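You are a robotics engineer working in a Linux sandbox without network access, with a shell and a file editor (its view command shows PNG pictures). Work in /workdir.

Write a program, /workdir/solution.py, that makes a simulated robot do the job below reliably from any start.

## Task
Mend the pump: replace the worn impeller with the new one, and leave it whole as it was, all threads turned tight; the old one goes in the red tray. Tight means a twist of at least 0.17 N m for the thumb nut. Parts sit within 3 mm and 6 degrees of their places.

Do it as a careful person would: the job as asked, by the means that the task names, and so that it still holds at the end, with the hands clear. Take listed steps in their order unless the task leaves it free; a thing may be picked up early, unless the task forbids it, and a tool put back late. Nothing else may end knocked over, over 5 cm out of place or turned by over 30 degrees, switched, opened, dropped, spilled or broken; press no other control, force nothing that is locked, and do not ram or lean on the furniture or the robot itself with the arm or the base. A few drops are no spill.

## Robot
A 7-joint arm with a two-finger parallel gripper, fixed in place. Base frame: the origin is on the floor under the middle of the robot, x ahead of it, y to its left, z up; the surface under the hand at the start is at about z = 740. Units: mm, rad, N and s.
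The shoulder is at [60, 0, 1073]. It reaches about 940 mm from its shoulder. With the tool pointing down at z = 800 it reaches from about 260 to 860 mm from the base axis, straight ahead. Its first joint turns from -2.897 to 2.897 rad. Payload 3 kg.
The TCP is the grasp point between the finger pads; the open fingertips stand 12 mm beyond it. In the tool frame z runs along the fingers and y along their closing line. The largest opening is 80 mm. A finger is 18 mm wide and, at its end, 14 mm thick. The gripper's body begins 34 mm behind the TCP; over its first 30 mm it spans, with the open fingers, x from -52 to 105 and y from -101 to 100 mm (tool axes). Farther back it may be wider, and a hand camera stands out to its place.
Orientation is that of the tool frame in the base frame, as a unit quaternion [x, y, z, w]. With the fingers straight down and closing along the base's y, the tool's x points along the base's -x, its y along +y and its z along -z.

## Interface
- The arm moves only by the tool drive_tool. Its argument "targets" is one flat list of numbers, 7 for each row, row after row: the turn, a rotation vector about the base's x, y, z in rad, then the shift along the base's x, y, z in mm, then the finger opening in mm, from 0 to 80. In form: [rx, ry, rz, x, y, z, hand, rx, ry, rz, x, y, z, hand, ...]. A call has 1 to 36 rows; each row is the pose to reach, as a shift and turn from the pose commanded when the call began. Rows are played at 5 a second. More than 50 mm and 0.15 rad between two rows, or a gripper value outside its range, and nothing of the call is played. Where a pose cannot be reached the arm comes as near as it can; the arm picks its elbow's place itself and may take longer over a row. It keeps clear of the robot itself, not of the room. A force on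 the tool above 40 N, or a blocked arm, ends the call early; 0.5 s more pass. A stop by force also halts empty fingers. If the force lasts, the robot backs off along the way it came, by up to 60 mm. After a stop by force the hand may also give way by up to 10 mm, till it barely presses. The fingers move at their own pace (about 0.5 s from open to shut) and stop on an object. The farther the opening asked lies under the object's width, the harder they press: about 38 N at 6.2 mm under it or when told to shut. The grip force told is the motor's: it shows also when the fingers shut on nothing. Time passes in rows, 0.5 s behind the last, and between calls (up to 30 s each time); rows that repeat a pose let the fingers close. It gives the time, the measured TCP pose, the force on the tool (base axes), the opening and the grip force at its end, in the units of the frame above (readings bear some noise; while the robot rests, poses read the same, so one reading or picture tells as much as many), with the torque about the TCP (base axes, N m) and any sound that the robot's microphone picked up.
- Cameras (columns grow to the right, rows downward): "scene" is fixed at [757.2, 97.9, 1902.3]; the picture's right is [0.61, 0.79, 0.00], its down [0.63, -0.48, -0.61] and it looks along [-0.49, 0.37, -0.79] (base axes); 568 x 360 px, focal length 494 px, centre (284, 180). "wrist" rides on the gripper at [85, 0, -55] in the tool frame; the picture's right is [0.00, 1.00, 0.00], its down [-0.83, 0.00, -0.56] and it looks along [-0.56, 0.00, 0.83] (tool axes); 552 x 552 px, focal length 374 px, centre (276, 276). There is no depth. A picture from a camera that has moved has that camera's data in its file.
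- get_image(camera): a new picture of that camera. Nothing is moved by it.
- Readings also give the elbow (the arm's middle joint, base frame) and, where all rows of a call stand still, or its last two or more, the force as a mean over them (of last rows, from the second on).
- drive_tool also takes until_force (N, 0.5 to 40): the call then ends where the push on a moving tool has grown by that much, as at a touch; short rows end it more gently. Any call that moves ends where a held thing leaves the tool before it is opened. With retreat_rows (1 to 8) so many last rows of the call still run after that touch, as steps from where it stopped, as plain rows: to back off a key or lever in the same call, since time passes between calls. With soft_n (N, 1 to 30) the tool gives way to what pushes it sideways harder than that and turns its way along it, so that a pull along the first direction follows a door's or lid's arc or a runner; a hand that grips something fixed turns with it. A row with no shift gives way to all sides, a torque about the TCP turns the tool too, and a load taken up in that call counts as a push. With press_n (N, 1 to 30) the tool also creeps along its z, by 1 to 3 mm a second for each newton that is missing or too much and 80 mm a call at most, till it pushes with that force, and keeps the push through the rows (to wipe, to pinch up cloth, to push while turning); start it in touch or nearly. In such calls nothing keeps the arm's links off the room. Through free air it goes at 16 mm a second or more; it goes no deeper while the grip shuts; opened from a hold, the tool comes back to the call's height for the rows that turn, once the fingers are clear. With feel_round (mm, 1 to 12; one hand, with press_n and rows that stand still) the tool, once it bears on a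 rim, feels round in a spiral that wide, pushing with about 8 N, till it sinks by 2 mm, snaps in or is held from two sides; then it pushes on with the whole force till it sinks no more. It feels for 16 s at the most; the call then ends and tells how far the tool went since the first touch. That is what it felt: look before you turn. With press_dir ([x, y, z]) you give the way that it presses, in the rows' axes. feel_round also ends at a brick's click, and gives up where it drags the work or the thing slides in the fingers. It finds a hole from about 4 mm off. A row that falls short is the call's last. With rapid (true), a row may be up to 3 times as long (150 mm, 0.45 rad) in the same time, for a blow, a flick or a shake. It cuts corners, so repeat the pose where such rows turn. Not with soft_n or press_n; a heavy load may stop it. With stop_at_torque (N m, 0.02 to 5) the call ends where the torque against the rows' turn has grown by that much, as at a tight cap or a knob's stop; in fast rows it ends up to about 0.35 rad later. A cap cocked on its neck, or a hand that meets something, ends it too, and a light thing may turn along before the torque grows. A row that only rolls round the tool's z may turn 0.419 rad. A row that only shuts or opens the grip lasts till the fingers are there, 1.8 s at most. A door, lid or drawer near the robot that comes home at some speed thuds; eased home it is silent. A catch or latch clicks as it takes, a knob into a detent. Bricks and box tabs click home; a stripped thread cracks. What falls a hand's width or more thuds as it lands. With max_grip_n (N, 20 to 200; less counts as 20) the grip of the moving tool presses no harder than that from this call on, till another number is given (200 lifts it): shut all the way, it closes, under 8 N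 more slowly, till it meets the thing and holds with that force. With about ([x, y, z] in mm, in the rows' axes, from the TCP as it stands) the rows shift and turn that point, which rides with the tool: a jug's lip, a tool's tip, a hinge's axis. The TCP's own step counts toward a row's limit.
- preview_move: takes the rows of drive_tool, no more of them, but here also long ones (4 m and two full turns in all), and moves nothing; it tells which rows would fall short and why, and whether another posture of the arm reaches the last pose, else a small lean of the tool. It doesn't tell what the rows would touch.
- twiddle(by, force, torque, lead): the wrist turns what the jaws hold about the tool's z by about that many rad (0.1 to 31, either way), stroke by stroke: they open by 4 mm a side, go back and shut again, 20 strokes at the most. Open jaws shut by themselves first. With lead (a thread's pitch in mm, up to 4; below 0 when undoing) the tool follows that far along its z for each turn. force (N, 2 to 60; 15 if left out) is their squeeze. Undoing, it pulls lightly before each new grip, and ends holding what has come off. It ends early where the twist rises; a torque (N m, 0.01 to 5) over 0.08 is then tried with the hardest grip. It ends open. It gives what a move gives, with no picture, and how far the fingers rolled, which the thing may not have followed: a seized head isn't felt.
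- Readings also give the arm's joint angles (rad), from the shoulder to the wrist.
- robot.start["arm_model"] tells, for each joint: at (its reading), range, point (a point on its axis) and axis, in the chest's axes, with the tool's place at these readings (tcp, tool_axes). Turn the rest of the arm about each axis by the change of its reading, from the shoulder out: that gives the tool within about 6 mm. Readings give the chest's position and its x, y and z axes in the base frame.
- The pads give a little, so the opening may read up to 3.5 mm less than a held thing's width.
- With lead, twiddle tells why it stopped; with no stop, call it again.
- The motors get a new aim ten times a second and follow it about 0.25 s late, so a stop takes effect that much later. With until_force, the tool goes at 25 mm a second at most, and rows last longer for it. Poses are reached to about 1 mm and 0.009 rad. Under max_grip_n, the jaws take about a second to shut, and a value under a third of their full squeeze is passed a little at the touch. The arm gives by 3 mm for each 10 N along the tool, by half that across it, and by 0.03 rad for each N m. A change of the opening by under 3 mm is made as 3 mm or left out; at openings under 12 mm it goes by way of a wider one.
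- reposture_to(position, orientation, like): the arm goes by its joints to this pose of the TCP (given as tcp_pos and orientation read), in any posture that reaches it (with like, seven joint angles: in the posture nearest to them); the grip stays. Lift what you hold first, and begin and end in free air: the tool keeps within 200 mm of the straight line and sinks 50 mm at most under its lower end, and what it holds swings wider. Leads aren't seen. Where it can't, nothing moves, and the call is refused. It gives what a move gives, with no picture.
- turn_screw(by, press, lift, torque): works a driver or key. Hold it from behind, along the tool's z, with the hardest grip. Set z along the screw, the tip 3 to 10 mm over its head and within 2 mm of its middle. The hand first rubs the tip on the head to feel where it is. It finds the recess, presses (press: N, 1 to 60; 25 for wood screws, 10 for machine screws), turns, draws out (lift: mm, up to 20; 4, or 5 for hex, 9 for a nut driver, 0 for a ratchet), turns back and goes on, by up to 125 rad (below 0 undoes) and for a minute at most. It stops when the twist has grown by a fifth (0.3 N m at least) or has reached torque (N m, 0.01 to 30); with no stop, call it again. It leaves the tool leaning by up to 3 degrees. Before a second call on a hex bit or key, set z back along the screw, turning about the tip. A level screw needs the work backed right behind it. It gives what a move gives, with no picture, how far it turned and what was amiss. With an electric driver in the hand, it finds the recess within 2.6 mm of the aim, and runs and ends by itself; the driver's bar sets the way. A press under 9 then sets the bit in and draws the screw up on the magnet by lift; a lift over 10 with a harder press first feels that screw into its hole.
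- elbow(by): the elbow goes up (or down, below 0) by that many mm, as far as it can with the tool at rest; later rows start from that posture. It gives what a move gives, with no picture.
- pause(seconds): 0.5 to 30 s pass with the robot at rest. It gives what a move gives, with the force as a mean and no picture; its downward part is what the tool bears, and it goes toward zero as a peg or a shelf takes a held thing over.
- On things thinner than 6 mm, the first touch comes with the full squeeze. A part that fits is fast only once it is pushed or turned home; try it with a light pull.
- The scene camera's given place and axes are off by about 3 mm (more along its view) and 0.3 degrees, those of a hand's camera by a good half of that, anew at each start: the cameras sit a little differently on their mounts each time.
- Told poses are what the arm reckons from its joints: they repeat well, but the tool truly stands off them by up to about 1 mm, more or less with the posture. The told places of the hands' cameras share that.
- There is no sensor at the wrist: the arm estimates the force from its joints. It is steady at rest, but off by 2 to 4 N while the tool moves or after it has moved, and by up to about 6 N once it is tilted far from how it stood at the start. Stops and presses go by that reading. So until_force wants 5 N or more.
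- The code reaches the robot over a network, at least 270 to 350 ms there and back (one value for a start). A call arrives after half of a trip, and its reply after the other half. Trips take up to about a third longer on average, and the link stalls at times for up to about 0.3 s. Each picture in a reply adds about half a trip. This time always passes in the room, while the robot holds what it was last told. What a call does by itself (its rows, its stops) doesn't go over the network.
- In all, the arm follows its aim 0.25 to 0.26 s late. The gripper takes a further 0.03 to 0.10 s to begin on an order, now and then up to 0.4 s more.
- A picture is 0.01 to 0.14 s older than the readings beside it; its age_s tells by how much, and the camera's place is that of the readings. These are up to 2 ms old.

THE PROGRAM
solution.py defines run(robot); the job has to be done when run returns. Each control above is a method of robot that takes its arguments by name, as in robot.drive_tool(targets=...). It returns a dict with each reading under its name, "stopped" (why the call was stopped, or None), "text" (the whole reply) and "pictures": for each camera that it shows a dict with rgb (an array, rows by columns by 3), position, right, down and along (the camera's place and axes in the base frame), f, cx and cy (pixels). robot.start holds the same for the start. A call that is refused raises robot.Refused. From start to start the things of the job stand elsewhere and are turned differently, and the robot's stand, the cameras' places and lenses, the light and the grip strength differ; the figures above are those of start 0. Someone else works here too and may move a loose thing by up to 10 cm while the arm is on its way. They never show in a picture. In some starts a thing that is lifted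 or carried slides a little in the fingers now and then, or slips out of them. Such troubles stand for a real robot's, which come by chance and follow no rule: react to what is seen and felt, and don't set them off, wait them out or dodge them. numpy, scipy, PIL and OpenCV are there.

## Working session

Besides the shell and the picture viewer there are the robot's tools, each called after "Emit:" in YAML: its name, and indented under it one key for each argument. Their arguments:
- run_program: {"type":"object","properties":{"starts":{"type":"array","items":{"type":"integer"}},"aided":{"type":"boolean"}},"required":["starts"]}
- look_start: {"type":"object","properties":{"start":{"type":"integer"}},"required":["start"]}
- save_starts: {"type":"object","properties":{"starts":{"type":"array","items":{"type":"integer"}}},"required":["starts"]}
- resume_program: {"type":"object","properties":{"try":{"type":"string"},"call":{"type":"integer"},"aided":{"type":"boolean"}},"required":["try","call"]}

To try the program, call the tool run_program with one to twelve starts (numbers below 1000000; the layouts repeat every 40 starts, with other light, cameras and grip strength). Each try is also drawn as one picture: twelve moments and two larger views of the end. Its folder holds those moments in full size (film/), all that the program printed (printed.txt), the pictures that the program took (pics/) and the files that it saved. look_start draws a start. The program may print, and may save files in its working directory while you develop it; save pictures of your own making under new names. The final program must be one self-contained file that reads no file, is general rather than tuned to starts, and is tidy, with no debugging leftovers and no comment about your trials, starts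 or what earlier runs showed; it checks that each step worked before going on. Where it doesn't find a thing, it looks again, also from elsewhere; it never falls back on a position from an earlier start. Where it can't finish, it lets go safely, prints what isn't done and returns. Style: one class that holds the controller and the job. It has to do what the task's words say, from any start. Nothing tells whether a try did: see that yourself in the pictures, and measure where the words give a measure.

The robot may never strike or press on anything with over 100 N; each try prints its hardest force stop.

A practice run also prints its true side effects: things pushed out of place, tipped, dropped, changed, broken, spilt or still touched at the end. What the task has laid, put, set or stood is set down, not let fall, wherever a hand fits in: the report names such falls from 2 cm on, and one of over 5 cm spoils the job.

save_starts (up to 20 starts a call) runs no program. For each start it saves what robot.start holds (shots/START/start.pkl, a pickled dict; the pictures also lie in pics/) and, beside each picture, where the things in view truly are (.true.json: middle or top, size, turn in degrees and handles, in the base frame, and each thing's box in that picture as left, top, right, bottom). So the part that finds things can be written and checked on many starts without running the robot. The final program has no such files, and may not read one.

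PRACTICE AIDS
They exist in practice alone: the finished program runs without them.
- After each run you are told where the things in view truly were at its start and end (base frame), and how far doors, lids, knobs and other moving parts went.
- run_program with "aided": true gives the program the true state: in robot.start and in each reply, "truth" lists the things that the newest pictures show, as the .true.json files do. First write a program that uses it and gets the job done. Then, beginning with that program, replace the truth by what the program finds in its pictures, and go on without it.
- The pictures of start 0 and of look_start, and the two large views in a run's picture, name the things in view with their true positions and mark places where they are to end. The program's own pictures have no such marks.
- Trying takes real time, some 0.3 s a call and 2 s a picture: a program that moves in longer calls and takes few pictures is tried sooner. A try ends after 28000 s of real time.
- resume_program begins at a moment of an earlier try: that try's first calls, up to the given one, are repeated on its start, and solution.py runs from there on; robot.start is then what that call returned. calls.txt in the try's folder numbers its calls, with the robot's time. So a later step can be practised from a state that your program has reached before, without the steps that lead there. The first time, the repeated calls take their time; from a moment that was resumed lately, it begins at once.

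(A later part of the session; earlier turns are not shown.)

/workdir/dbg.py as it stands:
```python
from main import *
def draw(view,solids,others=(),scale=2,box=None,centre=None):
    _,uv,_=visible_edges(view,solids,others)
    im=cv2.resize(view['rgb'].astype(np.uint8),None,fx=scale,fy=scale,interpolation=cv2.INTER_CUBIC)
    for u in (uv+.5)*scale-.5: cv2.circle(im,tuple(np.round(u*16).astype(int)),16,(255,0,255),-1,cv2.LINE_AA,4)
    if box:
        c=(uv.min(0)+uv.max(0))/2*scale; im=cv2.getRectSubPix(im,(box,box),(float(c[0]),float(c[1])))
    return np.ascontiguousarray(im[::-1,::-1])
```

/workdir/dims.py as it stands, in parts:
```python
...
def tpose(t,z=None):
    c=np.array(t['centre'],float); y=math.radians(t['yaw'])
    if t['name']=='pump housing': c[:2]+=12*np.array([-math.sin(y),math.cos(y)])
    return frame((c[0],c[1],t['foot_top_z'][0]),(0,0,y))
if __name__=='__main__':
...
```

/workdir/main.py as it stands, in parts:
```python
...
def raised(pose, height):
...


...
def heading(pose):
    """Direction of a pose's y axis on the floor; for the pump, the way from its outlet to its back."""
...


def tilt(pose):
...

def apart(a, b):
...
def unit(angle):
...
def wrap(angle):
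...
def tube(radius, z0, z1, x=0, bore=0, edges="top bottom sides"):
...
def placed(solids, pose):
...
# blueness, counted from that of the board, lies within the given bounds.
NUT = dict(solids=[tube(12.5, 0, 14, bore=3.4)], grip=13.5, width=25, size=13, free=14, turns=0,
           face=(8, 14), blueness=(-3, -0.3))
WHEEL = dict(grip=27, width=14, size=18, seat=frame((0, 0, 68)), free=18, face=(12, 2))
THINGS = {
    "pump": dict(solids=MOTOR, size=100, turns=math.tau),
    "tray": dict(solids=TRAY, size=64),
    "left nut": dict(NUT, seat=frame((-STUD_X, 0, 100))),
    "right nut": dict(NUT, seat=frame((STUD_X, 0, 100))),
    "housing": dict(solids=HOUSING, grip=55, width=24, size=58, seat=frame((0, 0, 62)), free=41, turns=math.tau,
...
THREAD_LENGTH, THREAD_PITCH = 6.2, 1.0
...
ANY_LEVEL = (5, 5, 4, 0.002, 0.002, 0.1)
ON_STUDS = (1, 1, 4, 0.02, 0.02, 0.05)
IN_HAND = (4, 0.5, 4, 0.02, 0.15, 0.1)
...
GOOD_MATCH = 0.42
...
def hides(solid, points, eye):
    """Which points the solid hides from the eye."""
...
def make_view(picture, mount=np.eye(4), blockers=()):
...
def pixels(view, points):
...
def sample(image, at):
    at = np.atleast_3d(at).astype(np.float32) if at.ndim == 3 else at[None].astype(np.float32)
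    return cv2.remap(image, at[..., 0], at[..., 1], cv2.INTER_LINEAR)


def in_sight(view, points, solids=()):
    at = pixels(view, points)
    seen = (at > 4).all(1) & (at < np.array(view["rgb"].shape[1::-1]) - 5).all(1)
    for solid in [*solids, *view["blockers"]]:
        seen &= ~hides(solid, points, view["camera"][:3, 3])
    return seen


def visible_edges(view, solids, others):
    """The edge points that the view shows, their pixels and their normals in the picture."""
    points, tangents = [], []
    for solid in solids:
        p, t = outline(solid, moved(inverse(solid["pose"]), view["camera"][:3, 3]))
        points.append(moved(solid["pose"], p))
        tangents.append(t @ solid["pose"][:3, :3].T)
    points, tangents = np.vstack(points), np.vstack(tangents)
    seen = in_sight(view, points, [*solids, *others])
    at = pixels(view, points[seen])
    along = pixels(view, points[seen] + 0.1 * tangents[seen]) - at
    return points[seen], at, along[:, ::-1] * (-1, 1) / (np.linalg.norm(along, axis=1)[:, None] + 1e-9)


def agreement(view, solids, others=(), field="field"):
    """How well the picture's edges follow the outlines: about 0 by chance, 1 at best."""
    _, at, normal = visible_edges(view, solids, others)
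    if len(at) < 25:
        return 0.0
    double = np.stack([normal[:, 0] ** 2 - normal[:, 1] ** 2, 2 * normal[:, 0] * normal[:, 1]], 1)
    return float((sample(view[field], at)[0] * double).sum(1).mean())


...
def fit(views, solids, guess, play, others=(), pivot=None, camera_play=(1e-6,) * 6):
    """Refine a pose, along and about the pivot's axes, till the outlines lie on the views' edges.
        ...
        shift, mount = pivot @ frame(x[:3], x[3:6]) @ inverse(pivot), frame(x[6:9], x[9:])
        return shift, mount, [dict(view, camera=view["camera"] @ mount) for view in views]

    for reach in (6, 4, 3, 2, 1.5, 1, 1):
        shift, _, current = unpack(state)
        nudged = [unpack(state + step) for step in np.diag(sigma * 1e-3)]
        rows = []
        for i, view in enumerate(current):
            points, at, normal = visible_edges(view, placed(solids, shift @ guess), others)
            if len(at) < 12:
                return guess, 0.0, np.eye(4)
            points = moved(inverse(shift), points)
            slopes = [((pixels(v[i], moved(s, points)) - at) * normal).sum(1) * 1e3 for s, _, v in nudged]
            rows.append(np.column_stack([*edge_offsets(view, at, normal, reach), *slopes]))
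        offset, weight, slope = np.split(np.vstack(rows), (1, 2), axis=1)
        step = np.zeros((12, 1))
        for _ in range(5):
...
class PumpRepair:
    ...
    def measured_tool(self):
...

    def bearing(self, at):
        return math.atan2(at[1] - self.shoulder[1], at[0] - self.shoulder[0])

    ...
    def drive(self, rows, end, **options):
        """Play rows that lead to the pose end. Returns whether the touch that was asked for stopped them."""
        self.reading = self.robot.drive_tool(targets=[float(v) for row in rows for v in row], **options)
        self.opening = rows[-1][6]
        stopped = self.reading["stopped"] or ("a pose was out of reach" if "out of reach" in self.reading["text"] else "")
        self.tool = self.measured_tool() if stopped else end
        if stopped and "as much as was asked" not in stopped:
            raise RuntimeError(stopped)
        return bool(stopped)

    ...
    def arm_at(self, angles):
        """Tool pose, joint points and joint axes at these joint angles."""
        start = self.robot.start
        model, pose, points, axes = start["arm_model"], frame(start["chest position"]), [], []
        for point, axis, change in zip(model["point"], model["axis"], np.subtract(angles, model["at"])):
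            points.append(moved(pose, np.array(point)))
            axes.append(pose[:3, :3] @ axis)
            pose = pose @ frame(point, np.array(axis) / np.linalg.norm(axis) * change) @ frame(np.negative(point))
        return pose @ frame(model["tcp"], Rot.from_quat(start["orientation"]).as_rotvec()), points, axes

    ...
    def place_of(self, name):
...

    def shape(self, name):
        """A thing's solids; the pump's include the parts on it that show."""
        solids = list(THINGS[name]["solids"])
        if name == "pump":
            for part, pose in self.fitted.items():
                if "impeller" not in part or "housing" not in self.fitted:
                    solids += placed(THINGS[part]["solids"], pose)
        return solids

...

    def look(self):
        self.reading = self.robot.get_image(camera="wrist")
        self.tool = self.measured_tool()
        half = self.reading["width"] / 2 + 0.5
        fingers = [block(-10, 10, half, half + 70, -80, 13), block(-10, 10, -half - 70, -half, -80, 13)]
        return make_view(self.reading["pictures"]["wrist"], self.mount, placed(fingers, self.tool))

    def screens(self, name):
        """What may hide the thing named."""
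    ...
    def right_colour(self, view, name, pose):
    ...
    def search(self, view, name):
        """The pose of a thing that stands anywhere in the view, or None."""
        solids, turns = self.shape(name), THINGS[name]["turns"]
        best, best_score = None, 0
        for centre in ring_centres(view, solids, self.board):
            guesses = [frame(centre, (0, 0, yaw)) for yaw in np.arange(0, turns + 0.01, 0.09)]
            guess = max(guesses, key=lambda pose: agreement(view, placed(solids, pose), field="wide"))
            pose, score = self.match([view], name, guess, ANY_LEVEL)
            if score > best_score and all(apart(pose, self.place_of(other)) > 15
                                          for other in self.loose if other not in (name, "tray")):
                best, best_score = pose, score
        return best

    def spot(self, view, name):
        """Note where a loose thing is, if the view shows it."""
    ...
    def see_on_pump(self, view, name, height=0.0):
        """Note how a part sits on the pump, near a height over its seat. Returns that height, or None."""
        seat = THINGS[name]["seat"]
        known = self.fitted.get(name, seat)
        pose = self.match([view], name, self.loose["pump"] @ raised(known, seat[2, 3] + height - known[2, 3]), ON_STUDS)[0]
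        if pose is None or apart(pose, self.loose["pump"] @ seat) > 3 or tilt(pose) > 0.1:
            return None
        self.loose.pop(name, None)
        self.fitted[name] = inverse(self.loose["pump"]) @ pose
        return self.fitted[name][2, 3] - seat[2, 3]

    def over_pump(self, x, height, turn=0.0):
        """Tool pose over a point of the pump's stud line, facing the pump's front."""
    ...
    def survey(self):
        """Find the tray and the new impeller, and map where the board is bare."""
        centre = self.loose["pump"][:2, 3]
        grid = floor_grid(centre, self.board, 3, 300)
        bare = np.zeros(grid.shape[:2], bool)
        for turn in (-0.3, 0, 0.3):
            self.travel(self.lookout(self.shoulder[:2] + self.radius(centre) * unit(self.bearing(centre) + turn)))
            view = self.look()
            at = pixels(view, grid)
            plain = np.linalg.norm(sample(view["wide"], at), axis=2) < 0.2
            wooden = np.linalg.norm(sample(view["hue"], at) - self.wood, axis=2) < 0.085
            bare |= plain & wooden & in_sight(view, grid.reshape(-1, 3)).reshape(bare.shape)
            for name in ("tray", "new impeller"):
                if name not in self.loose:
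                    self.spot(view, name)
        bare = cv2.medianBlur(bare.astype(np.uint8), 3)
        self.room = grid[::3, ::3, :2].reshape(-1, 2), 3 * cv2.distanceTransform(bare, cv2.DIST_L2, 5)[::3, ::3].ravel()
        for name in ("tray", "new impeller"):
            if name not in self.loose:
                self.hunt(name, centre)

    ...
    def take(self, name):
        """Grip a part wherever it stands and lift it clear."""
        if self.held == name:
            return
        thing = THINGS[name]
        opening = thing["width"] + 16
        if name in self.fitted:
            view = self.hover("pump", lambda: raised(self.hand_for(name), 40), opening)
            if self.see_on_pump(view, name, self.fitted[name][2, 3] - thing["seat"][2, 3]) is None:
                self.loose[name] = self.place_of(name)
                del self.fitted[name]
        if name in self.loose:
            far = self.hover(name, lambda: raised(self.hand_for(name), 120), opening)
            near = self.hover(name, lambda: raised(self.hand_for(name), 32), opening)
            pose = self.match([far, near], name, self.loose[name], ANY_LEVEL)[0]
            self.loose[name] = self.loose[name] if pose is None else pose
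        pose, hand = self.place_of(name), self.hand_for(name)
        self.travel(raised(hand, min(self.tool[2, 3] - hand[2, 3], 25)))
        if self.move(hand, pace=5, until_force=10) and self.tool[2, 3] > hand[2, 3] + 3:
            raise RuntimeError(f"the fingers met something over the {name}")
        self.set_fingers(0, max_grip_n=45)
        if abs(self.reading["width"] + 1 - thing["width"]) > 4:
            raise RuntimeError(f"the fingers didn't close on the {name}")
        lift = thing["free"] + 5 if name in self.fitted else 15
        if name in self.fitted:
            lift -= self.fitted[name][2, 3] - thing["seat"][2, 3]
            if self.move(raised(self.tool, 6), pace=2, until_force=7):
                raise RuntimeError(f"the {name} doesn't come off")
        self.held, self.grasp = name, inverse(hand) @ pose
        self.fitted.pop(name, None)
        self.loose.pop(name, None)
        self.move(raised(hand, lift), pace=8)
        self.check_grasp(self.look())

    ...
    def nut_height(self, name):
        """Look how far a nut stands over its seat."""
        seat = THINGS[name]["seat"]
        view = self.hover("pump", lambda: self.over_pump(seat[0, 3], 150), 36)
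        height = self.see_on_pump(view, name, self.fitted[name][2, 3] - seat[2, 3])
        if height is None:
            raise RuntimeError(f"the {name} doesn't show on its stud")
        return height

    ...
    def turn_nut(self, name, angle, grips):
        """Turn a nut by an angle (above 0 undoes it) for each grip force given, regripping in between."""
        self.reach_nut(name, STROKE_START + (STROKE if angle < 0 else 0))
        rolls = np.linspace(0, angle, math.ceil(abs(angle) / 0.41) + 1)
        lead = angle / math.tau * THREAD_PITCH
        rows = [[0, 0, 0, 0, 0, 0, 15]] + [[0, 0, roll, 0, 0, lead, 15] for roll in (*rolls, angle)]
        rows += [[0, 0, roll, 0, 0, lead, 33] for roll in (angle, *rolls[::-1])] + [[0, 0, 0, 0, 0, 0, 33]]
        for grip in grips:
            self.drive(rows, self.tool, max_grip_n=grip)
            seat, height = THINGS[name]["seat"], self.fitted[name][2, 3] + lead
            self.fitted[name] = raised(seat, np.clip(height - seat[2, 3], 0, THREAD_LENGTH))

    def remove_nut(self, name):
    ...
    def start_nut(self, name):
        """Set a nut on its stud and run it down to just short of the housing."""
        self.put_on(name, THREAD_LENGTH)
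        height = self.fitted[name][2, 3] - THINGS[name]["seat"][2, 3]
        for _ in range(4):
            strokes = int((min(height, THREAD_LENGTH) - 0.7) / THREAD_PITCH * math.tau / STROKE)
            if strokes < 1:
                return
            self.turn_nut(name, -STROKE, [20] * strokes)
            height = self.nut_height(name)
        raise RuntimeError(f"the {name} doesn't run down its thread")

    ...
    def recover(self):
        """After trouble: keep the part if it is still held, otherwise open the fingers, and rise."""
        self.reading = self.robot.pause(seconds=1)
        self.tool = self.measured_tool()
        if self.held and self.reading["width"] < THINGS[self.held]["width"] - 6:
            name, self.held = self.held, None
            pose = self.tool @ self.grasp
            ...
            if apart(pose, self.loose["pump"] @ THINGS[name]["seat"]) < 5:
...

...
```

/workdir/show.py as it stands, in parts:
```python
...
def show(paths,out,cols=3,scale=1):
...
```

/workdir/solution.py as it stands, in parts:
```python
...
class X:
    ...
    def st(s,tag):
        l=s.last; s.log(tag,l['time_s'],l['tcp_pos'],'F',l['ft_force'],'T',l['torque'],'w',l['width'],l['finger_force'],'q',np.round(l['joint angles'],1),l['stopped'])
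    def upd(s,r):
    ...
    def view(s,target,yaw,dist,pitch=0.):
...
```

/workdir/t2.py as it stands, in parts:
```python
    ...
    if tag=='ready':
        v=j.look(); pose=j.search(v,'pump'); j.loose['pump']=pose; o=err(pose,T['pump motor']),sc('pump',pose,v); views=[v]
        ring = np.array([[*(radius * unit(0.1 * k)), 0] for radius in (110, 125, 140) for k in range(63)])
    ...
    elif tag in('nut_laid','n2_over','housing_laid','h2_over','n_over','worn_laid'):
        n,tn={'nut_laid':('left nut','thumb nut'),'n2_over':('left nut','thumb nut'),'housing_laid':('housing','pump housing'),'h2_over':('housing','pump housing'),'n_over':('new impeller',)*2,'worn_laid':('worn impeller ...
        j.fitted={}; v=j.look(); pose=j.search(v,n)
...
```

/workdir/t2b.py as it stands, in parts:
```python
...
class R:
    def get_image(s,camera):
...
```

```bash
cd /workdir && python - <<'EOF'
s=open('main.py').read()
def rep(a,b):
    global s
    assert s.count(a)==1,(a,s.count(a)); s=s.replace(a,b)
rep('''NUT = dict(solids=[tube(12.5, 0, 14, bore=3.4)], grip=13.5, width=25, size=13, free=14, turns=0,
           face=(8, 14), blueness=(-3, -0.3))''','''NUT = dict(solids=[tube(12.35, 4, 14, bore=3.4), tube(6, 0, 4, edges="")], grip=13.5, width=25, size=13, free=14,
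           turns=0, face=(8, 14), blueness=(-3, -0.3))''')
rep("ON_STUDS = (1, 1, 4, 0.02, 0.02, 0.05)","ON_STUDS = (0.15, 0.15, 4, 0.005, 0.005, 0.05)")
rep('''def in_sight(view, points, solids=()):
    at = pixels(view, points)
    seen = (at > 4).all(1) & (at < np.array(view["rgb"].shape[1::-1]) - 5).all(1)
    for solid in [*solids, *view["blockers"]]:
        seen &= ~hides(solid, points, view["camera"][:3, 3])
    return seen
''','''def unhidden(view, points, solids):
    seen = np.ones(len(points), bool)
    for solid in solids:
        seen &= ~hides(solid, points, view["camera"][:3, 3])
    return seen


def in_sight(view, points, solids=()):
    at = pixels(view, points)
    inside = (at > 4).all(1) & (at < np.array(view["rgb"].shape[1::-1]) - 5).all(1)
    return inside & unhidden(view, points, [*solids, *view["blockers"]])
''')
rep('''    """The edge points that the view shows, their pixels and their normals in the picture."""''','''    """The edge points that the view shows, their pixels and normals there, and their share of all it could show."""''')
rep('''    seen = in_sight(view, points, [*solids, *others])
    at = pixels(view, points[seen])
    along = pixels(view, points[seen] + 0.1 * tangents[seen]) - at
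    return points[seen], at, along[:, ::-1] * (-1, 1) / (np.linalg.norm(along, axis=1)[:, None] + 1e-9)
''','''    facing = unhidden(view, points, solids)
    seen = facing & in_sight(view, points, others)
    at = pixels(view, points[seen])
    along = pixels(view, points[seen] + 0.1 * tangents[seen]) - at
    normals = along[:, ::-1] * (-1, 1) / (np.linalg.norm(along, axis=1)[:, None] + 1e-9)
    return points[seen], at, normals, seen.sum() / max(facing.sum(), 1)
''')
rep("    _, at, normal = visible_edges(view, solids, others)\n    if len(at) < 25:","    _, at, normal, share = visible_edges(view, solids, others)\n    if len(at) < 25:")
rep("double).sum(1).mean())","double).sum(1).mean()) * min(1.0, share / 0.55)")
rep("points, at, normal = visible_edges(view, placed","points, at, normal, _ = visible_edges(view, placed")
rep('''    at = np.atleast_3d(at).astype(np.float32) if at.ndim == 3 else at[None].astype(np.float32)
''','''    at = np.array(at, np.float32, ndmin=3)
''')
rep('''            if score > best_score and all(apart(pose, self.place_of(other)) > 15
                                          for other in self.loose if other not in (name, "tray")):
''','''            if score > best_score and abs(pose[2, 3] - self.board) < 15 and all(
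                    apart(pose, self.loose[other]) > 15 for other in self.loose if other not in (name, "tray")):
''')
rep('''        seat = THINGS[name]["seat"]
        known = self.fitted.get(name, seat)
        pose = self.match([view], name, self.loose["pump"] @ raised(known, seat[2, 3] + height - known[2, 3]), ON_STUDS)[0]
        if pose is None or apart(pose, self.loose["pump"] @ seat) > 3 or tilt(pose) > 0.1:
            return None
        self.loose.pop(name, None)
''','''        seat = THINGS[name]["seat"]
        self.loose[name] = self.place_of(name)
        self.fitted.pop(name, None)
        if not self.spot(view, "pump"):
            return None
        pose = self.match([view], name, raised(self.loose["pump"] @ seat, height), ON_STUDS)[0]
        if pose is None or apart(pose, self.loose["pump"] @ seat) > 3 or tilt(pose) > 0.1:
            return None
        del self.loose[name]
''')
rep('''            if self.see_on_pump(view, name, self.fitted[name][2, 3] - thing["seat"][2, 3]) is None:
                self.loose[name] = self.place_of(name)
                del self.fitted[name]
''','''            self.see_on_pump(view, name, self.height_of(name))
''')
rep('''            lift -= self.fitted[name][2, 3] - thing["seat"][2, 3]
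''','''            lift -= self.height_of(name)
''')
rep('''        return self.fitted[name][2, 3] - seat[2, 3]
''','''        return self.height_of(name)
''')
rep('''    def shape(self, name):''','''    def height_of(self, name):
        """How far a part on the pump stands over its seat."""
        return self.fitted[name][2, 3] - THINGS[name]["seat"][2, 3]

    def shape(self, name):''')
rep('''        view = self.look()
        height = self.see_on_pump(view, name, rest) if self.spot(view, "pump") else None
''','''        height = self.see_on_pump(self.look(), name, rest)
''')
rep("self.see_on_pump(view, name, self.fitted[name][2, 3] - seat[2, 3])","self.see_on_pump(view, name, self.height_of(name))")
rep('''            seat, height = THINGS[name]["seat"], self.fitted[name][2, 3] + lead
            self.fitted[name] = raised(seat, np.clip(height - seat[2, 3], 0, THREAD_LENGTH))
''','''            self.fitted[name] = raised(THINGS[name]["seat"], np.clip(self.height_of(name) + lead, 0, THREAD_LENGTH))
''')
rep('''        height = self.fitted[name][2, 3] - THINGS[name]["seat"][2, 3]
''','''        height = self.height_of(name)
''')
open('main.py','w').write(s)
EOF
sed -i 's/_,uv,_=visible/_,uv,_,_=visible/' dbg.py
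cat > devtail.py <<'EOF'


import pickle, time, traceback
class Dev(PumpRepair):
    def __init__(s, robot):
        s.f = open('log.txt', 'w'); s.truth = []; s.n = 0; s.depth = 0
        super().__init__(robot)
    def log(s, *a): print(f"{s.reading['time_s']:6.1f}", *a, file=s.f, flush=True)
    def err(s, name, pose):
        tn = {'pump': 'pump motor', 'housing': 'pump housing', 'left nut': 'thumb nut', 'right nut': 'thumb nut'}.get(name, name); out = []
        for t in s.truth:
            if t['name'] == tn and 'centre' in t:
                c = np.array(t['centre'], float); y = math.radians(t['yaw'])
                if name == 'housing': c[:2] += 12 * unit(y + math.pi / 2)
                c[2] = t['foot_top_z'][0]; out.append((np.linalg.norm(pose[:3, 3] - c), pose[:3, 3] - c, round(math.degrees(wrap(heading(pose) - math.pi / 2 - y)), 1), t['tilt']))
        return min(out, key=lambda o: o[0])[1:] if out else ''
    def look(s):
        v = super().look(); s.truth = s.reading.get('truth') or []; s.n += 1
        d = {k: x for k, x in s.reading.items()}
        pickle.dump((d, {k: getattr(s, k) for k in ('mount', 'board', 'wood', 'loose', 'fitted', 'held', 'grasp', 'opening')}), open(f'v{s.n:03d}.pkl', 'wb'))
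        s.log('LOOK', s.n, s.reading['tcp_pos'], 'w', s.reading['width']); return v
    def match(s, views, name, guess, play):
        t = time.process_time(); pose, score, _ = fit(views, s.shape(name), guess, play, s.screens(name)); col = s.right_colour(views[-1], name, pose)
        if score > 0.25 or play is not ANY_LEVEL: s.log('   match', name, round(score, 2), '' if col else 'COLOUR', pose[:3, 3], 'err', *s.err(name, pose))
        return (pose, score) if score > GOOD_MATCH and col else (None, 0)
    def check_grasp(s, view):
        super().check_grasp(view); p = s.tool @ s.grasp
        s.log('   grasp', s.held, round(agreement(view, placed(THINGS[s.held]['solids'], p)), 2), s.grasp[:3, 3], 'tilt', round(tilt(p), 3), 'err', *s.err(s.held, p))
    def drive(s, rows, end, **o):
        try: return super().drive(rows, end, **o)
        finally:
            l = s.reading
            if o or l['stopped'] or 'out of reach' in l['text']: s.log('   drive', o, l['tcp_pos'], 'aim', end[:3, 3], 'F', l['ft_force'], 'Tz', l['torque'][2], 'w', l['width'], l['finger_force'], 'q7', l['joint angles'][6], (l['stopped'] or '')[:50], 'SHORT' * ('out of reach' in l['text']))
            if 'sound' in l and l['sound']: s.log('   SOUND', l['sound'])
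    def twist_holds(s, name):
        r = super().twist_holds(name); s.log('   twist', name, r); return r
    def attempt(s, step, *a):
        s.log('STEP', step.__name__, *a); return super().attempt(step, *a)
    def recover(s):
        s.log('RECOVER', s.held); super().recover()
    def find_pump(s):
        super().find_pump(); s.log('   mount', s.mount[:3, 3], Rot.from_matrix(s.mount[:3, :3]).as_rotvec() * 1000, 'board', s.board, 'wood', s.wood)
class Spy:
    def __init__(s, robot): s.robot = robot; s.job = None
    def __getattr__(s, k): return getattr(s.robot, k)
    def twiddle(s, **o):
        r = s.robot.twiddle(**o); s.job.log('   twiddle', o, r['stopped'], r['torque'], r['text'][-170:].replace('\n', ' ')); return r
def run(robot):
    np.set_printoptions(precision=2, suppress=True, linewidth=200)
    spy = Spy(robot); spy.job = Dev(spy); spy.job.run()
EOF
cat main.py devtail.py > solution.py; python t2.py 020_start5 | cut -c1-170
```

```text
001_ready [-0.46  0.02 -0.24] 0.1 0.82 imp [-0.95 -0.98 -0.24] -89.8 0.81 tray False 3.3s
004_whole [-0.9   0.31  0.76] 0.0 0.77 [ 0.69 -0.85 -0.49] 0.3s
007_nut_held [ 0.32 -0.06  0.56] 0.4 0.86 inhand [-0.73  0.05 12.14] 0.002 0.1s
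008_nut_low [-0.    0.25  0.92] 0.1 0.79 inhand [-0.5   0.04 11.99] 0.004 0.1s
009_nut_laid [-0.61 -0.13  0.48] 116.0 0.75 0.2s
011_nut_held [0.21 0.26 0.46] 0.4 0.83 inhand [-0.49  0.06 12.89] 0.002 0.1s
012_nut_low [-0.27 -0.14  1.1 ] -0.1 0.77 inhand [-0.33  0.09 12.78] 0.004 0.1s
013_nut_laid [-1.29 -0.29  1.09] 116.0 0.84 0.2s
016_nonuts [-0.28  0.88  0.96] -0.0 0.75 search [-0.41  0.77  1.07] -0.0 housing 0.54 0.7 2.2s
020_h_held [-1.26  1.21  1.13] -0.0 0.59 inhand [ 0.53  0.08 54.2 ] 0.005 0.1s
021_housing_low [-0.97 -0.11  2.21] -0.4 0.64 inhand [ 0.41 -0.08 53.75] 0.005 0.1s
022_housing_laid [-1.38  0.37  1.4 ] -0.3 0.72 0.9s
024_worn [-0.11  0.63  0.49] 0.0 0.8 search [-0.07  0.57  0.12] -0.0 worn impeller 1.22 0.71 1.7s
029_w_held [-0.28  1.32  0.53] 3.1 0.57 inhand [-1.82  0.07 26.74] 0.017 0.1s
030_worn_low [-0.38  0.8   1.  ] 1.3 0.55 inhand [-1.61 -0.01 26.66] 0.028 0.1s
031_worn_laid [-0.62  0.55  0.28] 155.0 0.67 tray False 0.3s
032_bare [-0.62  0.54  0.2 ] -0.2 0.85 search [-0.65  0.47  0.05] -0.3 0.9s
036_n_over [-1.16  0.17  0.58] -90.6 0.75 0.4s
038_n_held [0.21 1.27 0.5 ] 2.3 0.59 inhand [ 0.21  0.33 27.25] 0.022 0.1s
044_new [-0.24  0.76  0.11] -0.0 0.79 search [-0.26  0.82 -0.39] -0.0 new impeller -0.27 0.67 1.7s
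046_h2_over [-1.21  0.61  1.21] -0.3 0.74 0.9s
047_h2_held [-1.2   0.71  2.18] 0.2 0.56 inhand [ 1.05 -0.04 54.  ] 0.01 0.1s
050_n2_over [-0.86  0.06 -0.32] 116.0 0.86 0.2s
051_n2_held [-0.41  0.14  0.76] -0.0 0.85 inhand [-0.76  0.11 12.81] 0.009 0.1s
057_n2_over [-0.19  0.08  0.1 ] 116.0 0.85 0.2s
058_n2_held [-0.95  0.7   0.7 ] 0.1 0.86 inhand [-0.89  0.13 13.19] 0.008 0.1s
069_done [-0.57  0.74  0.14] 0.2 0.62 search [-0.66  0.71  0.36] 0.2 housing 1.74 0.64 left nut 2.99 0.76 right nut -0.11 0.74 3.1s
070_done [0.14 0.95 0.15] 0.4 0.61 search [0.07 0.97 0.61] 0.3 housing 1.39 0.63 left nut 3.63 0.77 right nut 0.04 0.75 3.1s
071_done [-0.14  1.41  0.16] 0.4 0.63 search [-0.22  1.34  0.08] 0.4 housing 0.98 0.68 left nut 3.53 0.74 right nut 0.27 0.76 3.1s
072_done [0.2  1.15 0.17] 0.4 0.71 search [0.18 1.   0.31] 0.4 housing 2.14 0.76 left nut 4.44 0.72 right nut -0.64 0.86 3.0s
```

Emit:
run_program:
  starts: [0,18,24,22]
  aided: true

```text
start 0: the program crashed; ended at 14 s after 7 calls; force stops 0; side effects: none; picture: runs/022_start0/film.png
truly, at the start (base frame, mm): pump motor middle [71.0, 683.0, 806.0], turned 26.0 degrees; pump seal middle [71.0, 683.0, 808.0], turned 26.0 degrees; new impeller middle [268.0, 648.0, 761.0], turned -20.0 degrees; pump housing middle [76.0, 672.0, 839.0], turned 26.0 degrees; thumb nut middle [28.0, 662.0, 856.0], turned 26.0 degrees; thumb nut middle [114.0, 704.0, 856.0], turned 26.0 degrees; red tray top [431.0, 646.0, 753.0], turned -90.0 degrees
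truly, at the end (base frame, mm): pump motor middle [71.0, 683.0, 806.0], turned 26.0 degrees; pump seal middle [71.0, 683.0, 808.0], turned 26.0 degrees; new impeller middle [268.0, 648.0, 761.0], turned -20.0 degrees; pump housing middle [76.0, 672.0, 839.0], turned 26.0 degrees; thumb nut middle [28.0, 662.0, 856.0], turned 26.0 degrees; thumb nut middle [114.0, 704.0, 856.0], turned 26.0 degrees; red tray top [431.0, 646.0, 753.0], turned -90.0 degrees; drain pump board middle [162.0, 708.0, 744.0], turned 0.0 degrees
Traceback (most recent call last):
  File "solution.py", line 1031, in run
    spy = Spy(robot); spy.job = Dev(spy); spy.job.run()
                                          ~~~~~~~~~~~^^
  File "solution.py", line 974, in run
    while steps and self.attempt(*steps[0][1:]):
                    ~~~~~~~~~~~~^^^^^^^^^^^^^^^
  File "solution.py", line 1019, in attempt
    s.log('STEP', step.__name__, *a); return super().attempt(step, *a)
                                             ~~~~~~~~~~~~~~~^^^^^^^^^^
  File "solution.py", line 956, in attempt
    step(*arguments)
    ~~~~^^^^^^^^^^^^
  File "solution.py", line 1023, in find_pump
    super().find_pump(); s.log('   mount', s.mount[:3, 3], Rot.from_matrix(s.mount[:3, :3]).as_rotvec() * 1000, 'board', s.board, 'wood', s.wood)
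    ~~~~~~~~~~~~~~~~~^^
  File "solution.py", line 660, in find_pump
    if not self.spot(self.look(), "pump"):
                     ~~~~~~~~~^^
  File "solution.py", line 999, in look
    v = super().look(); s.truth = s.reading.get('truth') or []; s.n += 1
  File "solution.py", line 536, in look
    self.tool = self.measured_tool()
                ~~~~~~~~~~~~~~~~~~^^
  File "solution.py", line 391, in measured_tool
    return frame(self.reading["tcp_pos"], Rot.from_quat(self.reading["orientation"]).as_rotvec())
                 ~~~~~~~~~~~~^^^^^^^^^^^
KeyError: 'tcp_pos'

start 18: the program crashed; ended at 2 s after 2 calls; force stops 0; side effects: none; picture: runs/022_start18/film.png
truly, at the start (base frame, mm): pump motor middle [840.0, -49.0, 806.0], turned -54.0 degrees; pump seal middle [840.0, -49.0, 808.0], turned -54.0 degrees; new impeller middle [688.0, 35.0, 761.0], turned 19.0 degrees; pump housing middle [830.0, -56.0, 839.0], turned -54.0 degrees; thumb nut middle [812.0, -10.0, 856.0], turned -54.0 degrees; thumb nut middle [868.0, -88.0, 856.0], turned -54.0 degrees; red tray top [714.0, -240.0, 753.0], turned 75.0 degrees
truly, at the end (base frame, mm): pump motor middle [840.0, -49.0, 806.0], turned -54.0 degrees; pump seal middle [840.0, -49.0, 808.0], turned -54.0 degrees; new impeller middle [688.0, 35.0, 761.0], turned 19.0 degrees; pump housing middle [830.0, -56.0, 839.0], turned -54.0 degrees; thumb nut middle [812.0, -10.0, 856.0], turned -54.0 degrees; thumb nut middle [868.0, -88.0, 856.0], turned -54.0 degrees; red tray top [714.0, -240.0, 753.0], turned 75.0 degrees; tray middle [714.0, -240.0, 760.0], turned 165.0 degrees; drain pump board middle [794.0, -48.0, 744.0], turned -92.0 degrees
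Traceback (most recent call last):
  File "solution.py", line 1031, in run
    spy = Spy(robot); spy.job = Dev(spy); spy.job.run()
                                          ~~~~~~~~~~~^^
  File "solution.py", line 974, in run
    while steps and self.attempt(*steps[0][1:]):
                    ~~~~~~~~~~~~^^^^^^^^^^^^^^^
  File "solution.py", line 1019, in attempt
    s.log('STEP', step.__name__, *a); return super().attempt(step, *a)
                                             ~~~~~~~~~~~~~~~^^^^^^^^^^
  File "solution.py", line 956, in attempt
    step(*arguments)
    ~~~~^^^^^^^^^^^^
  File "solution.py", line 1023, in find_pump
    super().find_pump(); s.log('   mount', s.mount[:3, 3], Rot.from_matrix(s.mount[:3, :3]).as_rotvec() * 1000, 'board', s.board, 'wood', s.wood)
    ~~~~~~~~~~~~~~~~~^^
  File "solution.py", line 660, in find_pump
    if not self.spot(self.look(), "pump"):
                     ~~~~~~~~~^^
  File "solution.py", line 999, in look
    v = super().look(); s.truth = s.reading.get('truth') or []; s.n += 1
  File "solution.py", line 536, in look
    self.tool = self.measured_tool()
                ~~~~~~~~~~~~~~~~~~^^
  File "solution.py", line 391, in measured_tool
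    return frame(self.reading["tcp_pos"], Rot.from_quat(self.reading["orientation"]).as_rotvec())
                 ~~~~~~~~~~~~^^^^^^^^^^^
KeyError: 'tcp_pos'

start 24: the program crashed; ended at 4 s after 2 calls; force stops 0; side effects: none; picture: runs/022_start24/film.png
truly, at the start (base frame, mm): pump motor middle [91.0, 608.0, 806.0], turned 28.0 degrees; pump seal middle [91.0, 608.0, 808.0], turned 28.0 degrees; new impeller middle [258.0, 583.0, 761.0], turned -139.0 degrees; pump housing middle [97.0, 597.0, 839.0], turned 28.0 degrees; thumb nut middle [49.0, 585.0, 856.0], turned 28.0 degrees; thumb nut middle [134.0, 630.0, 856.0], turned 28.0 degrees; red tray top [393.0, 624.0, 753.0], turned -92.0 degrees; drain pump board middle [126.0, 695.0, 744.0], turned -2.0 degrees
truly, at the end (base frame, mm): pump motor middle [91.0, 608.0, 806.0], turned 28.0 degrees; pump seal middle [91.0, 608.0, 808.0], turned 28.0 degrees; new impeller middle [258.0, 583.0, 761.0], turned -139.0 degrees; pump housing middle [97.0, 597.0, 839.0], turned 28.0 degrees; thumb nut middle [49.0, 585.0, 856.0], turned 28.0 degrees; thumb nut middle [134.0, 630.0, 856.0], turned 28.0 degrees; red tray top [393.0, 624.0, 753.0], turned -92.0 degrees; drain pump board middle [126.0, 695.0, 744.0], turned -2.0 degrees; tray middle [393.0, 624.0, 760.0], turned -2.0 degrees
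Traceback (most recent call last):
  File "solution.py", line 1031, in run
    spy = Spy(robot); spy.job = Dev(spy); spy.job.run()
                                          ~~~~~~~~~~~^^
  File "solution.py", line 974, in run
    while steps and self.attempt(*steps[0][1:]):
                    ~~~~~~~~~~~~^^^^^^^^^^^^^^^
  File "solution.py", line 1019, in attempt
    s.log('STEP', step.__name__, *a); return super().attempt(step, *a)
                                             ~~~~~~~~~~~~~~~^^^^^^^^^^
  File "solution.py", line 956, in attempt
    step(*arguments)
    ~~~~^^^^^^^^^^^^
  File "solution.py", line 1023, in find_pump
    super().find_pump(); s.log('   mount', s.mount[:3, 3], Rot.from_matrix(s.mount[:3, :3]).as_rotvec() * 1000, 'board', s.board, 'wood', s.wood)
    ~~~~~~~~~~~~~~~~~^^
  File "solution.py", line 660, in find_pump
    if not self.spot(self.look(), "pump"):
                     ~~~~~~~~~^^
  File "solution.py", line 999, in look
    v = super().look(); s.truth = s.reading.get('truth') or []; s.n += 1
  File "solution.py", line 536, in look
    self.tool = self.measured_tool()
                ~~~~~~~~~~~~~~~~~~^^
  File "solution.py", line 391, in measured_tool
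    return frame(self.reading["tcp_pos"], Rot.from_quat(self.reading["orientation"]).as_rotvec())
                 ~~~~~~~~~~~~^^^^^^^^^^^
KeyError: 'tcp_pos'

start 22: the program crashed; ended at 15 s after 7 calls; force stops 0; side effects: none; picture: runs/022_start22/film.png
truly, at the start (base frame, mm): pump motor middle [162.0, 694.0, 806.0], turned 27.0 degrees; pump seal middle [162.0, 694.0, 808.0], turned 27.0 degrees; new impeller middle [330.0, 705.0, 761.0], turned 109.0 degrees; pump housing middle [167.0, 683.0, 839.0], turned 27.0 degrees; thumb nut middle [119.0, 672.0, 856.0], turned 27.0 degrees; thumb nut middle [205.0, 716.0, 856.0], turned 27.0 degrees; red tray top [461.0, 748.0, 753.0], turned -87.0 degrees
truly, at the end (base frame, mm): pump motor middle [162.0, 694.0, 806.0], turned 27.0 degrees; pump seal middle [162.0, 694.0, 808.0], turned 27.0 degrees; new impeller middle [330.0, 705.0, 761.0], turned 109.0 degrees; pump housing middle [167.0, 683.0, 839.0], turned 27.0 degrees; thumb nut middle [119.0, 672.0, 856.0], turned 27.0 degrees; thumb nut middle [205.0, 716.0, 856.0], turned 27.0 degrees; red tray top [461.0, 748.0, 753.0], turned -87.0 degrees; drain pump board middle [189.0, 796.0, 744.0], turned 3.0 degrees
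Traceback (most recent call last):
  File "solution.py", line 1031, in run
    spy = Spy(robot); spy.job = Dev(spy); spy.job.run()
                                          ~~~~~~~~~~~^^
  File "solution.py", line 974, in run
    while steps and self.attempt(*steps[0][1:]):
                    ~~~~~~~~~~~~^^^^^^^^^^^^^^^
  File "solution.py", line 1019, in attempt
    s.log('STEP', step.__name__, *a); return super().attempt(step, *a)
                                             ~~~~~~~~~~~~~~~^^^^^^^^^^
  File "solution.py", line 956, in attempt
    step(*arguments)
    ~~~~^^^^^^^^^^^^
  File "solution.py", line 1023, in find_pump
    super().find_pump(); s.log('   mount', s.mount[:3, 3], Rot.from_matrix(s.mount[:3, :3]).as_rotvec() * 1000, 'board', s.board, 'wood', s.wood)
    ~~~~~~~~~~~~~~~~~^^
  File "solution.py", line 660, in find_pump
    if not self.spot(self.look(), "pump"):
                     ~~~~~~~~~^^
  File "solution.py", line 999, in look
    v = super().look(); s.truth = s.reading.get('truth') or []; s.n += 1
  File "solution.py", line 536, in look
    self.tool = self.measured_tool()
                ~~~~~~~~~~~~~~~~~~^^
  File "solution.py", line 391, in measured_tool
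    return frame(self.reading["tcp_pos"], Rot.from_quat(self.reading["orientation"]).as_rotvec())
                 ~~~~~~~~~~~~^^^^^^^^^^^
KeyError: 'tcp_pos'
```

```bash
cd /workdir && python - <<'EOF'
s=open('main.py').read()
def rep(a,b):
    global s
    assert s.count(a)==1,(a,s.count(a)); s=s.replace(a,b)
rep('''    def look(self):
        self.reading = self.robot.get_image(camera="wrist")
        self.tool = self.measured_tool()
''','''    def look(self):
        self.settle()
''')
rep('''make_view(self.reading["pictures"]["wrist"], self.mount, placed(fingers, self.tool))''','''make_view(picture, self.mount, placed(fingers, self.tool))''')
rep('''        half = self.reading["width"] / 2 + 0.5
''','''        picture = self.robot.get_image(camera="wrist")["pictures"]["wrist"]
        half = self.reading["width"] / 2 + 0.5
''')
rep('''        self.reading = self.robot.pause(seconds=1)
        self.tool = self.measured_tool()
''','''        self.settle()
''')
rep('''    def bearing(self, at):''','''    def settle(self):
        self.reading = self.robot.pause(seconds=0.5)
        self.tool = self.measured_tool()

    def bearing(self, at):''')
open('main.py','w').write(s)
s=open('devtail.py').read()
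rep("s.truth = s.reading.get('truth') or []","s.truth = s.robot.img.get('truth') or []")
rep("d = {k: x for k, x in s.reading.items()}","d = {**s.reading, **s.robot.img}")
rep("    def twiddle(s, **o):","    def get_image(s, **o):\n        s.img = s.robot.get_image(**o); return s.img\n    def twiddle(s, **o):")
open('devtail.py','w').write(s)
EOF
cat main.py devtail.py > solution.py; wc main.py
```

```text
  984  5731 48700 main.py
```

Emit:
run_program:
  starts: [18,24]
  aided: true

```text
start 18: the program ran to its end; ended at 1321 s after 519 calls; force stops 0; side effects: none; picture: runs/023_start18/film.png
truly, at the start (base frame, mm): pump motor middle [840.0, -49.0, 806.0], turned -54.0 degrees; pump seal middle [840.0, -49.0, 808.0], turned -54.0 degrees; new impeller middle [688.0, 35.0, 761.0], turned 19.0 degrees; pump housing middle [830.0, -56.0, 839.0], turned -54.0 degrees; thumb nut middle [812.0, -10.0, 856.0], turned -54.0 degrees; thumb nut middle [868.0, -88.0, 856.0], turned -54.0 degrees; red tray top [714.0, -240.0, 753.0], turned 75.0 degrees
truly, at the end (base frame, mm): pump motor middle [815.0, -46.0, 806.0], turned -57.0 degrees; pump seal middle [815.0, -46.0, 808.0], turned -57.0 degrees; pump housing middle [805.0, -52.0, 839.0], turned -58.0 degrees; thumb nut middle [789.0, -5.0, 856.0], turned -145.0 degrees; thumb nut middle [841.0, -86.0, 856.0], turned -147.0 degrees; worn impeller middle [714.0, -243.0, 765.0], turned -125.0 degrees; red tray top [714.0, -240.0, 753.0], turned 75.0 degrees; drain pump board middle [794.0, -48.0, 744.0], turned -92.0 degrees; tray middle [714.0, -240.0, 760.0], turned 165.0 degrees
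749 s: the left nut isn't tight
862 s: the left nut isn't tight
974 s: the left nut isn't tight
1087 s: the left nut isn't tight
1200 s: the left nut isn't tight
1318 s: the left nut isn't tight
Not done: tighten the nuts; put the pump back

start 24: the program ran to its end; ended at 1290 s after 493 calls; force stops 0; side effects: none; picture: runs/023_start24/film.png
truly, at the start (base frame, mm): pump motor middle [91.0, 608.0, 806.0], turned 28.0 degrees; pump seal middle [91.0, 608.0, 808.0], turned 28.0 degrees; new impeller middle [258.0, 583.0, 761.0], turned -139.0 degrees; pump housing middle [97.0, 597.0, 839.0], turned 28.0 degrees; thumb nut middle [49.0, 585.0, 856.0], turned 28.0 degrees; thumb nut middle [134.0, 630.0, 856.0], turned 28.0 degrees; red tray top [393.0, 624.0, 753.0], turned -92.0 degrees; drain pump board middle [126.0, 695.0, 744.0], turned -2.0 degrees
truly, at the end (base frame, mm): pump motor middle [95.0, 609.0, 806.0], turned 26.0 degrees; pump seal middle [95.0, 609.0, 808.0], turned 26.0 degrees; pump housing middle [100.0, 599.0, 839.0], turned 26.0 degrees; thumb nut middle [52.0, 588.0, 856.0], turned 108.0 degrees; thumb nut middle [138.0, 631.0, 856.0], turned -68.0 degrees; worn impeller middle [394.0, 627.0, 765.0], turned 19.0 degrees; red tray top [393.0, 624.0, 753.0], turned -92.0 degrees; drain pump board middle [126.0, 695.0, 744.0], turned -2.0 degrees
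707 s: the left nut isn't tight
821 s: the left nut isn't tight
937 s: the left nut isn't tight
1053 s: the left nut isn't tight
1169 s: the left nut isn't tight
1287 s: the left nut isn't tight
Not done: tighten the nuts; put the pump back
```

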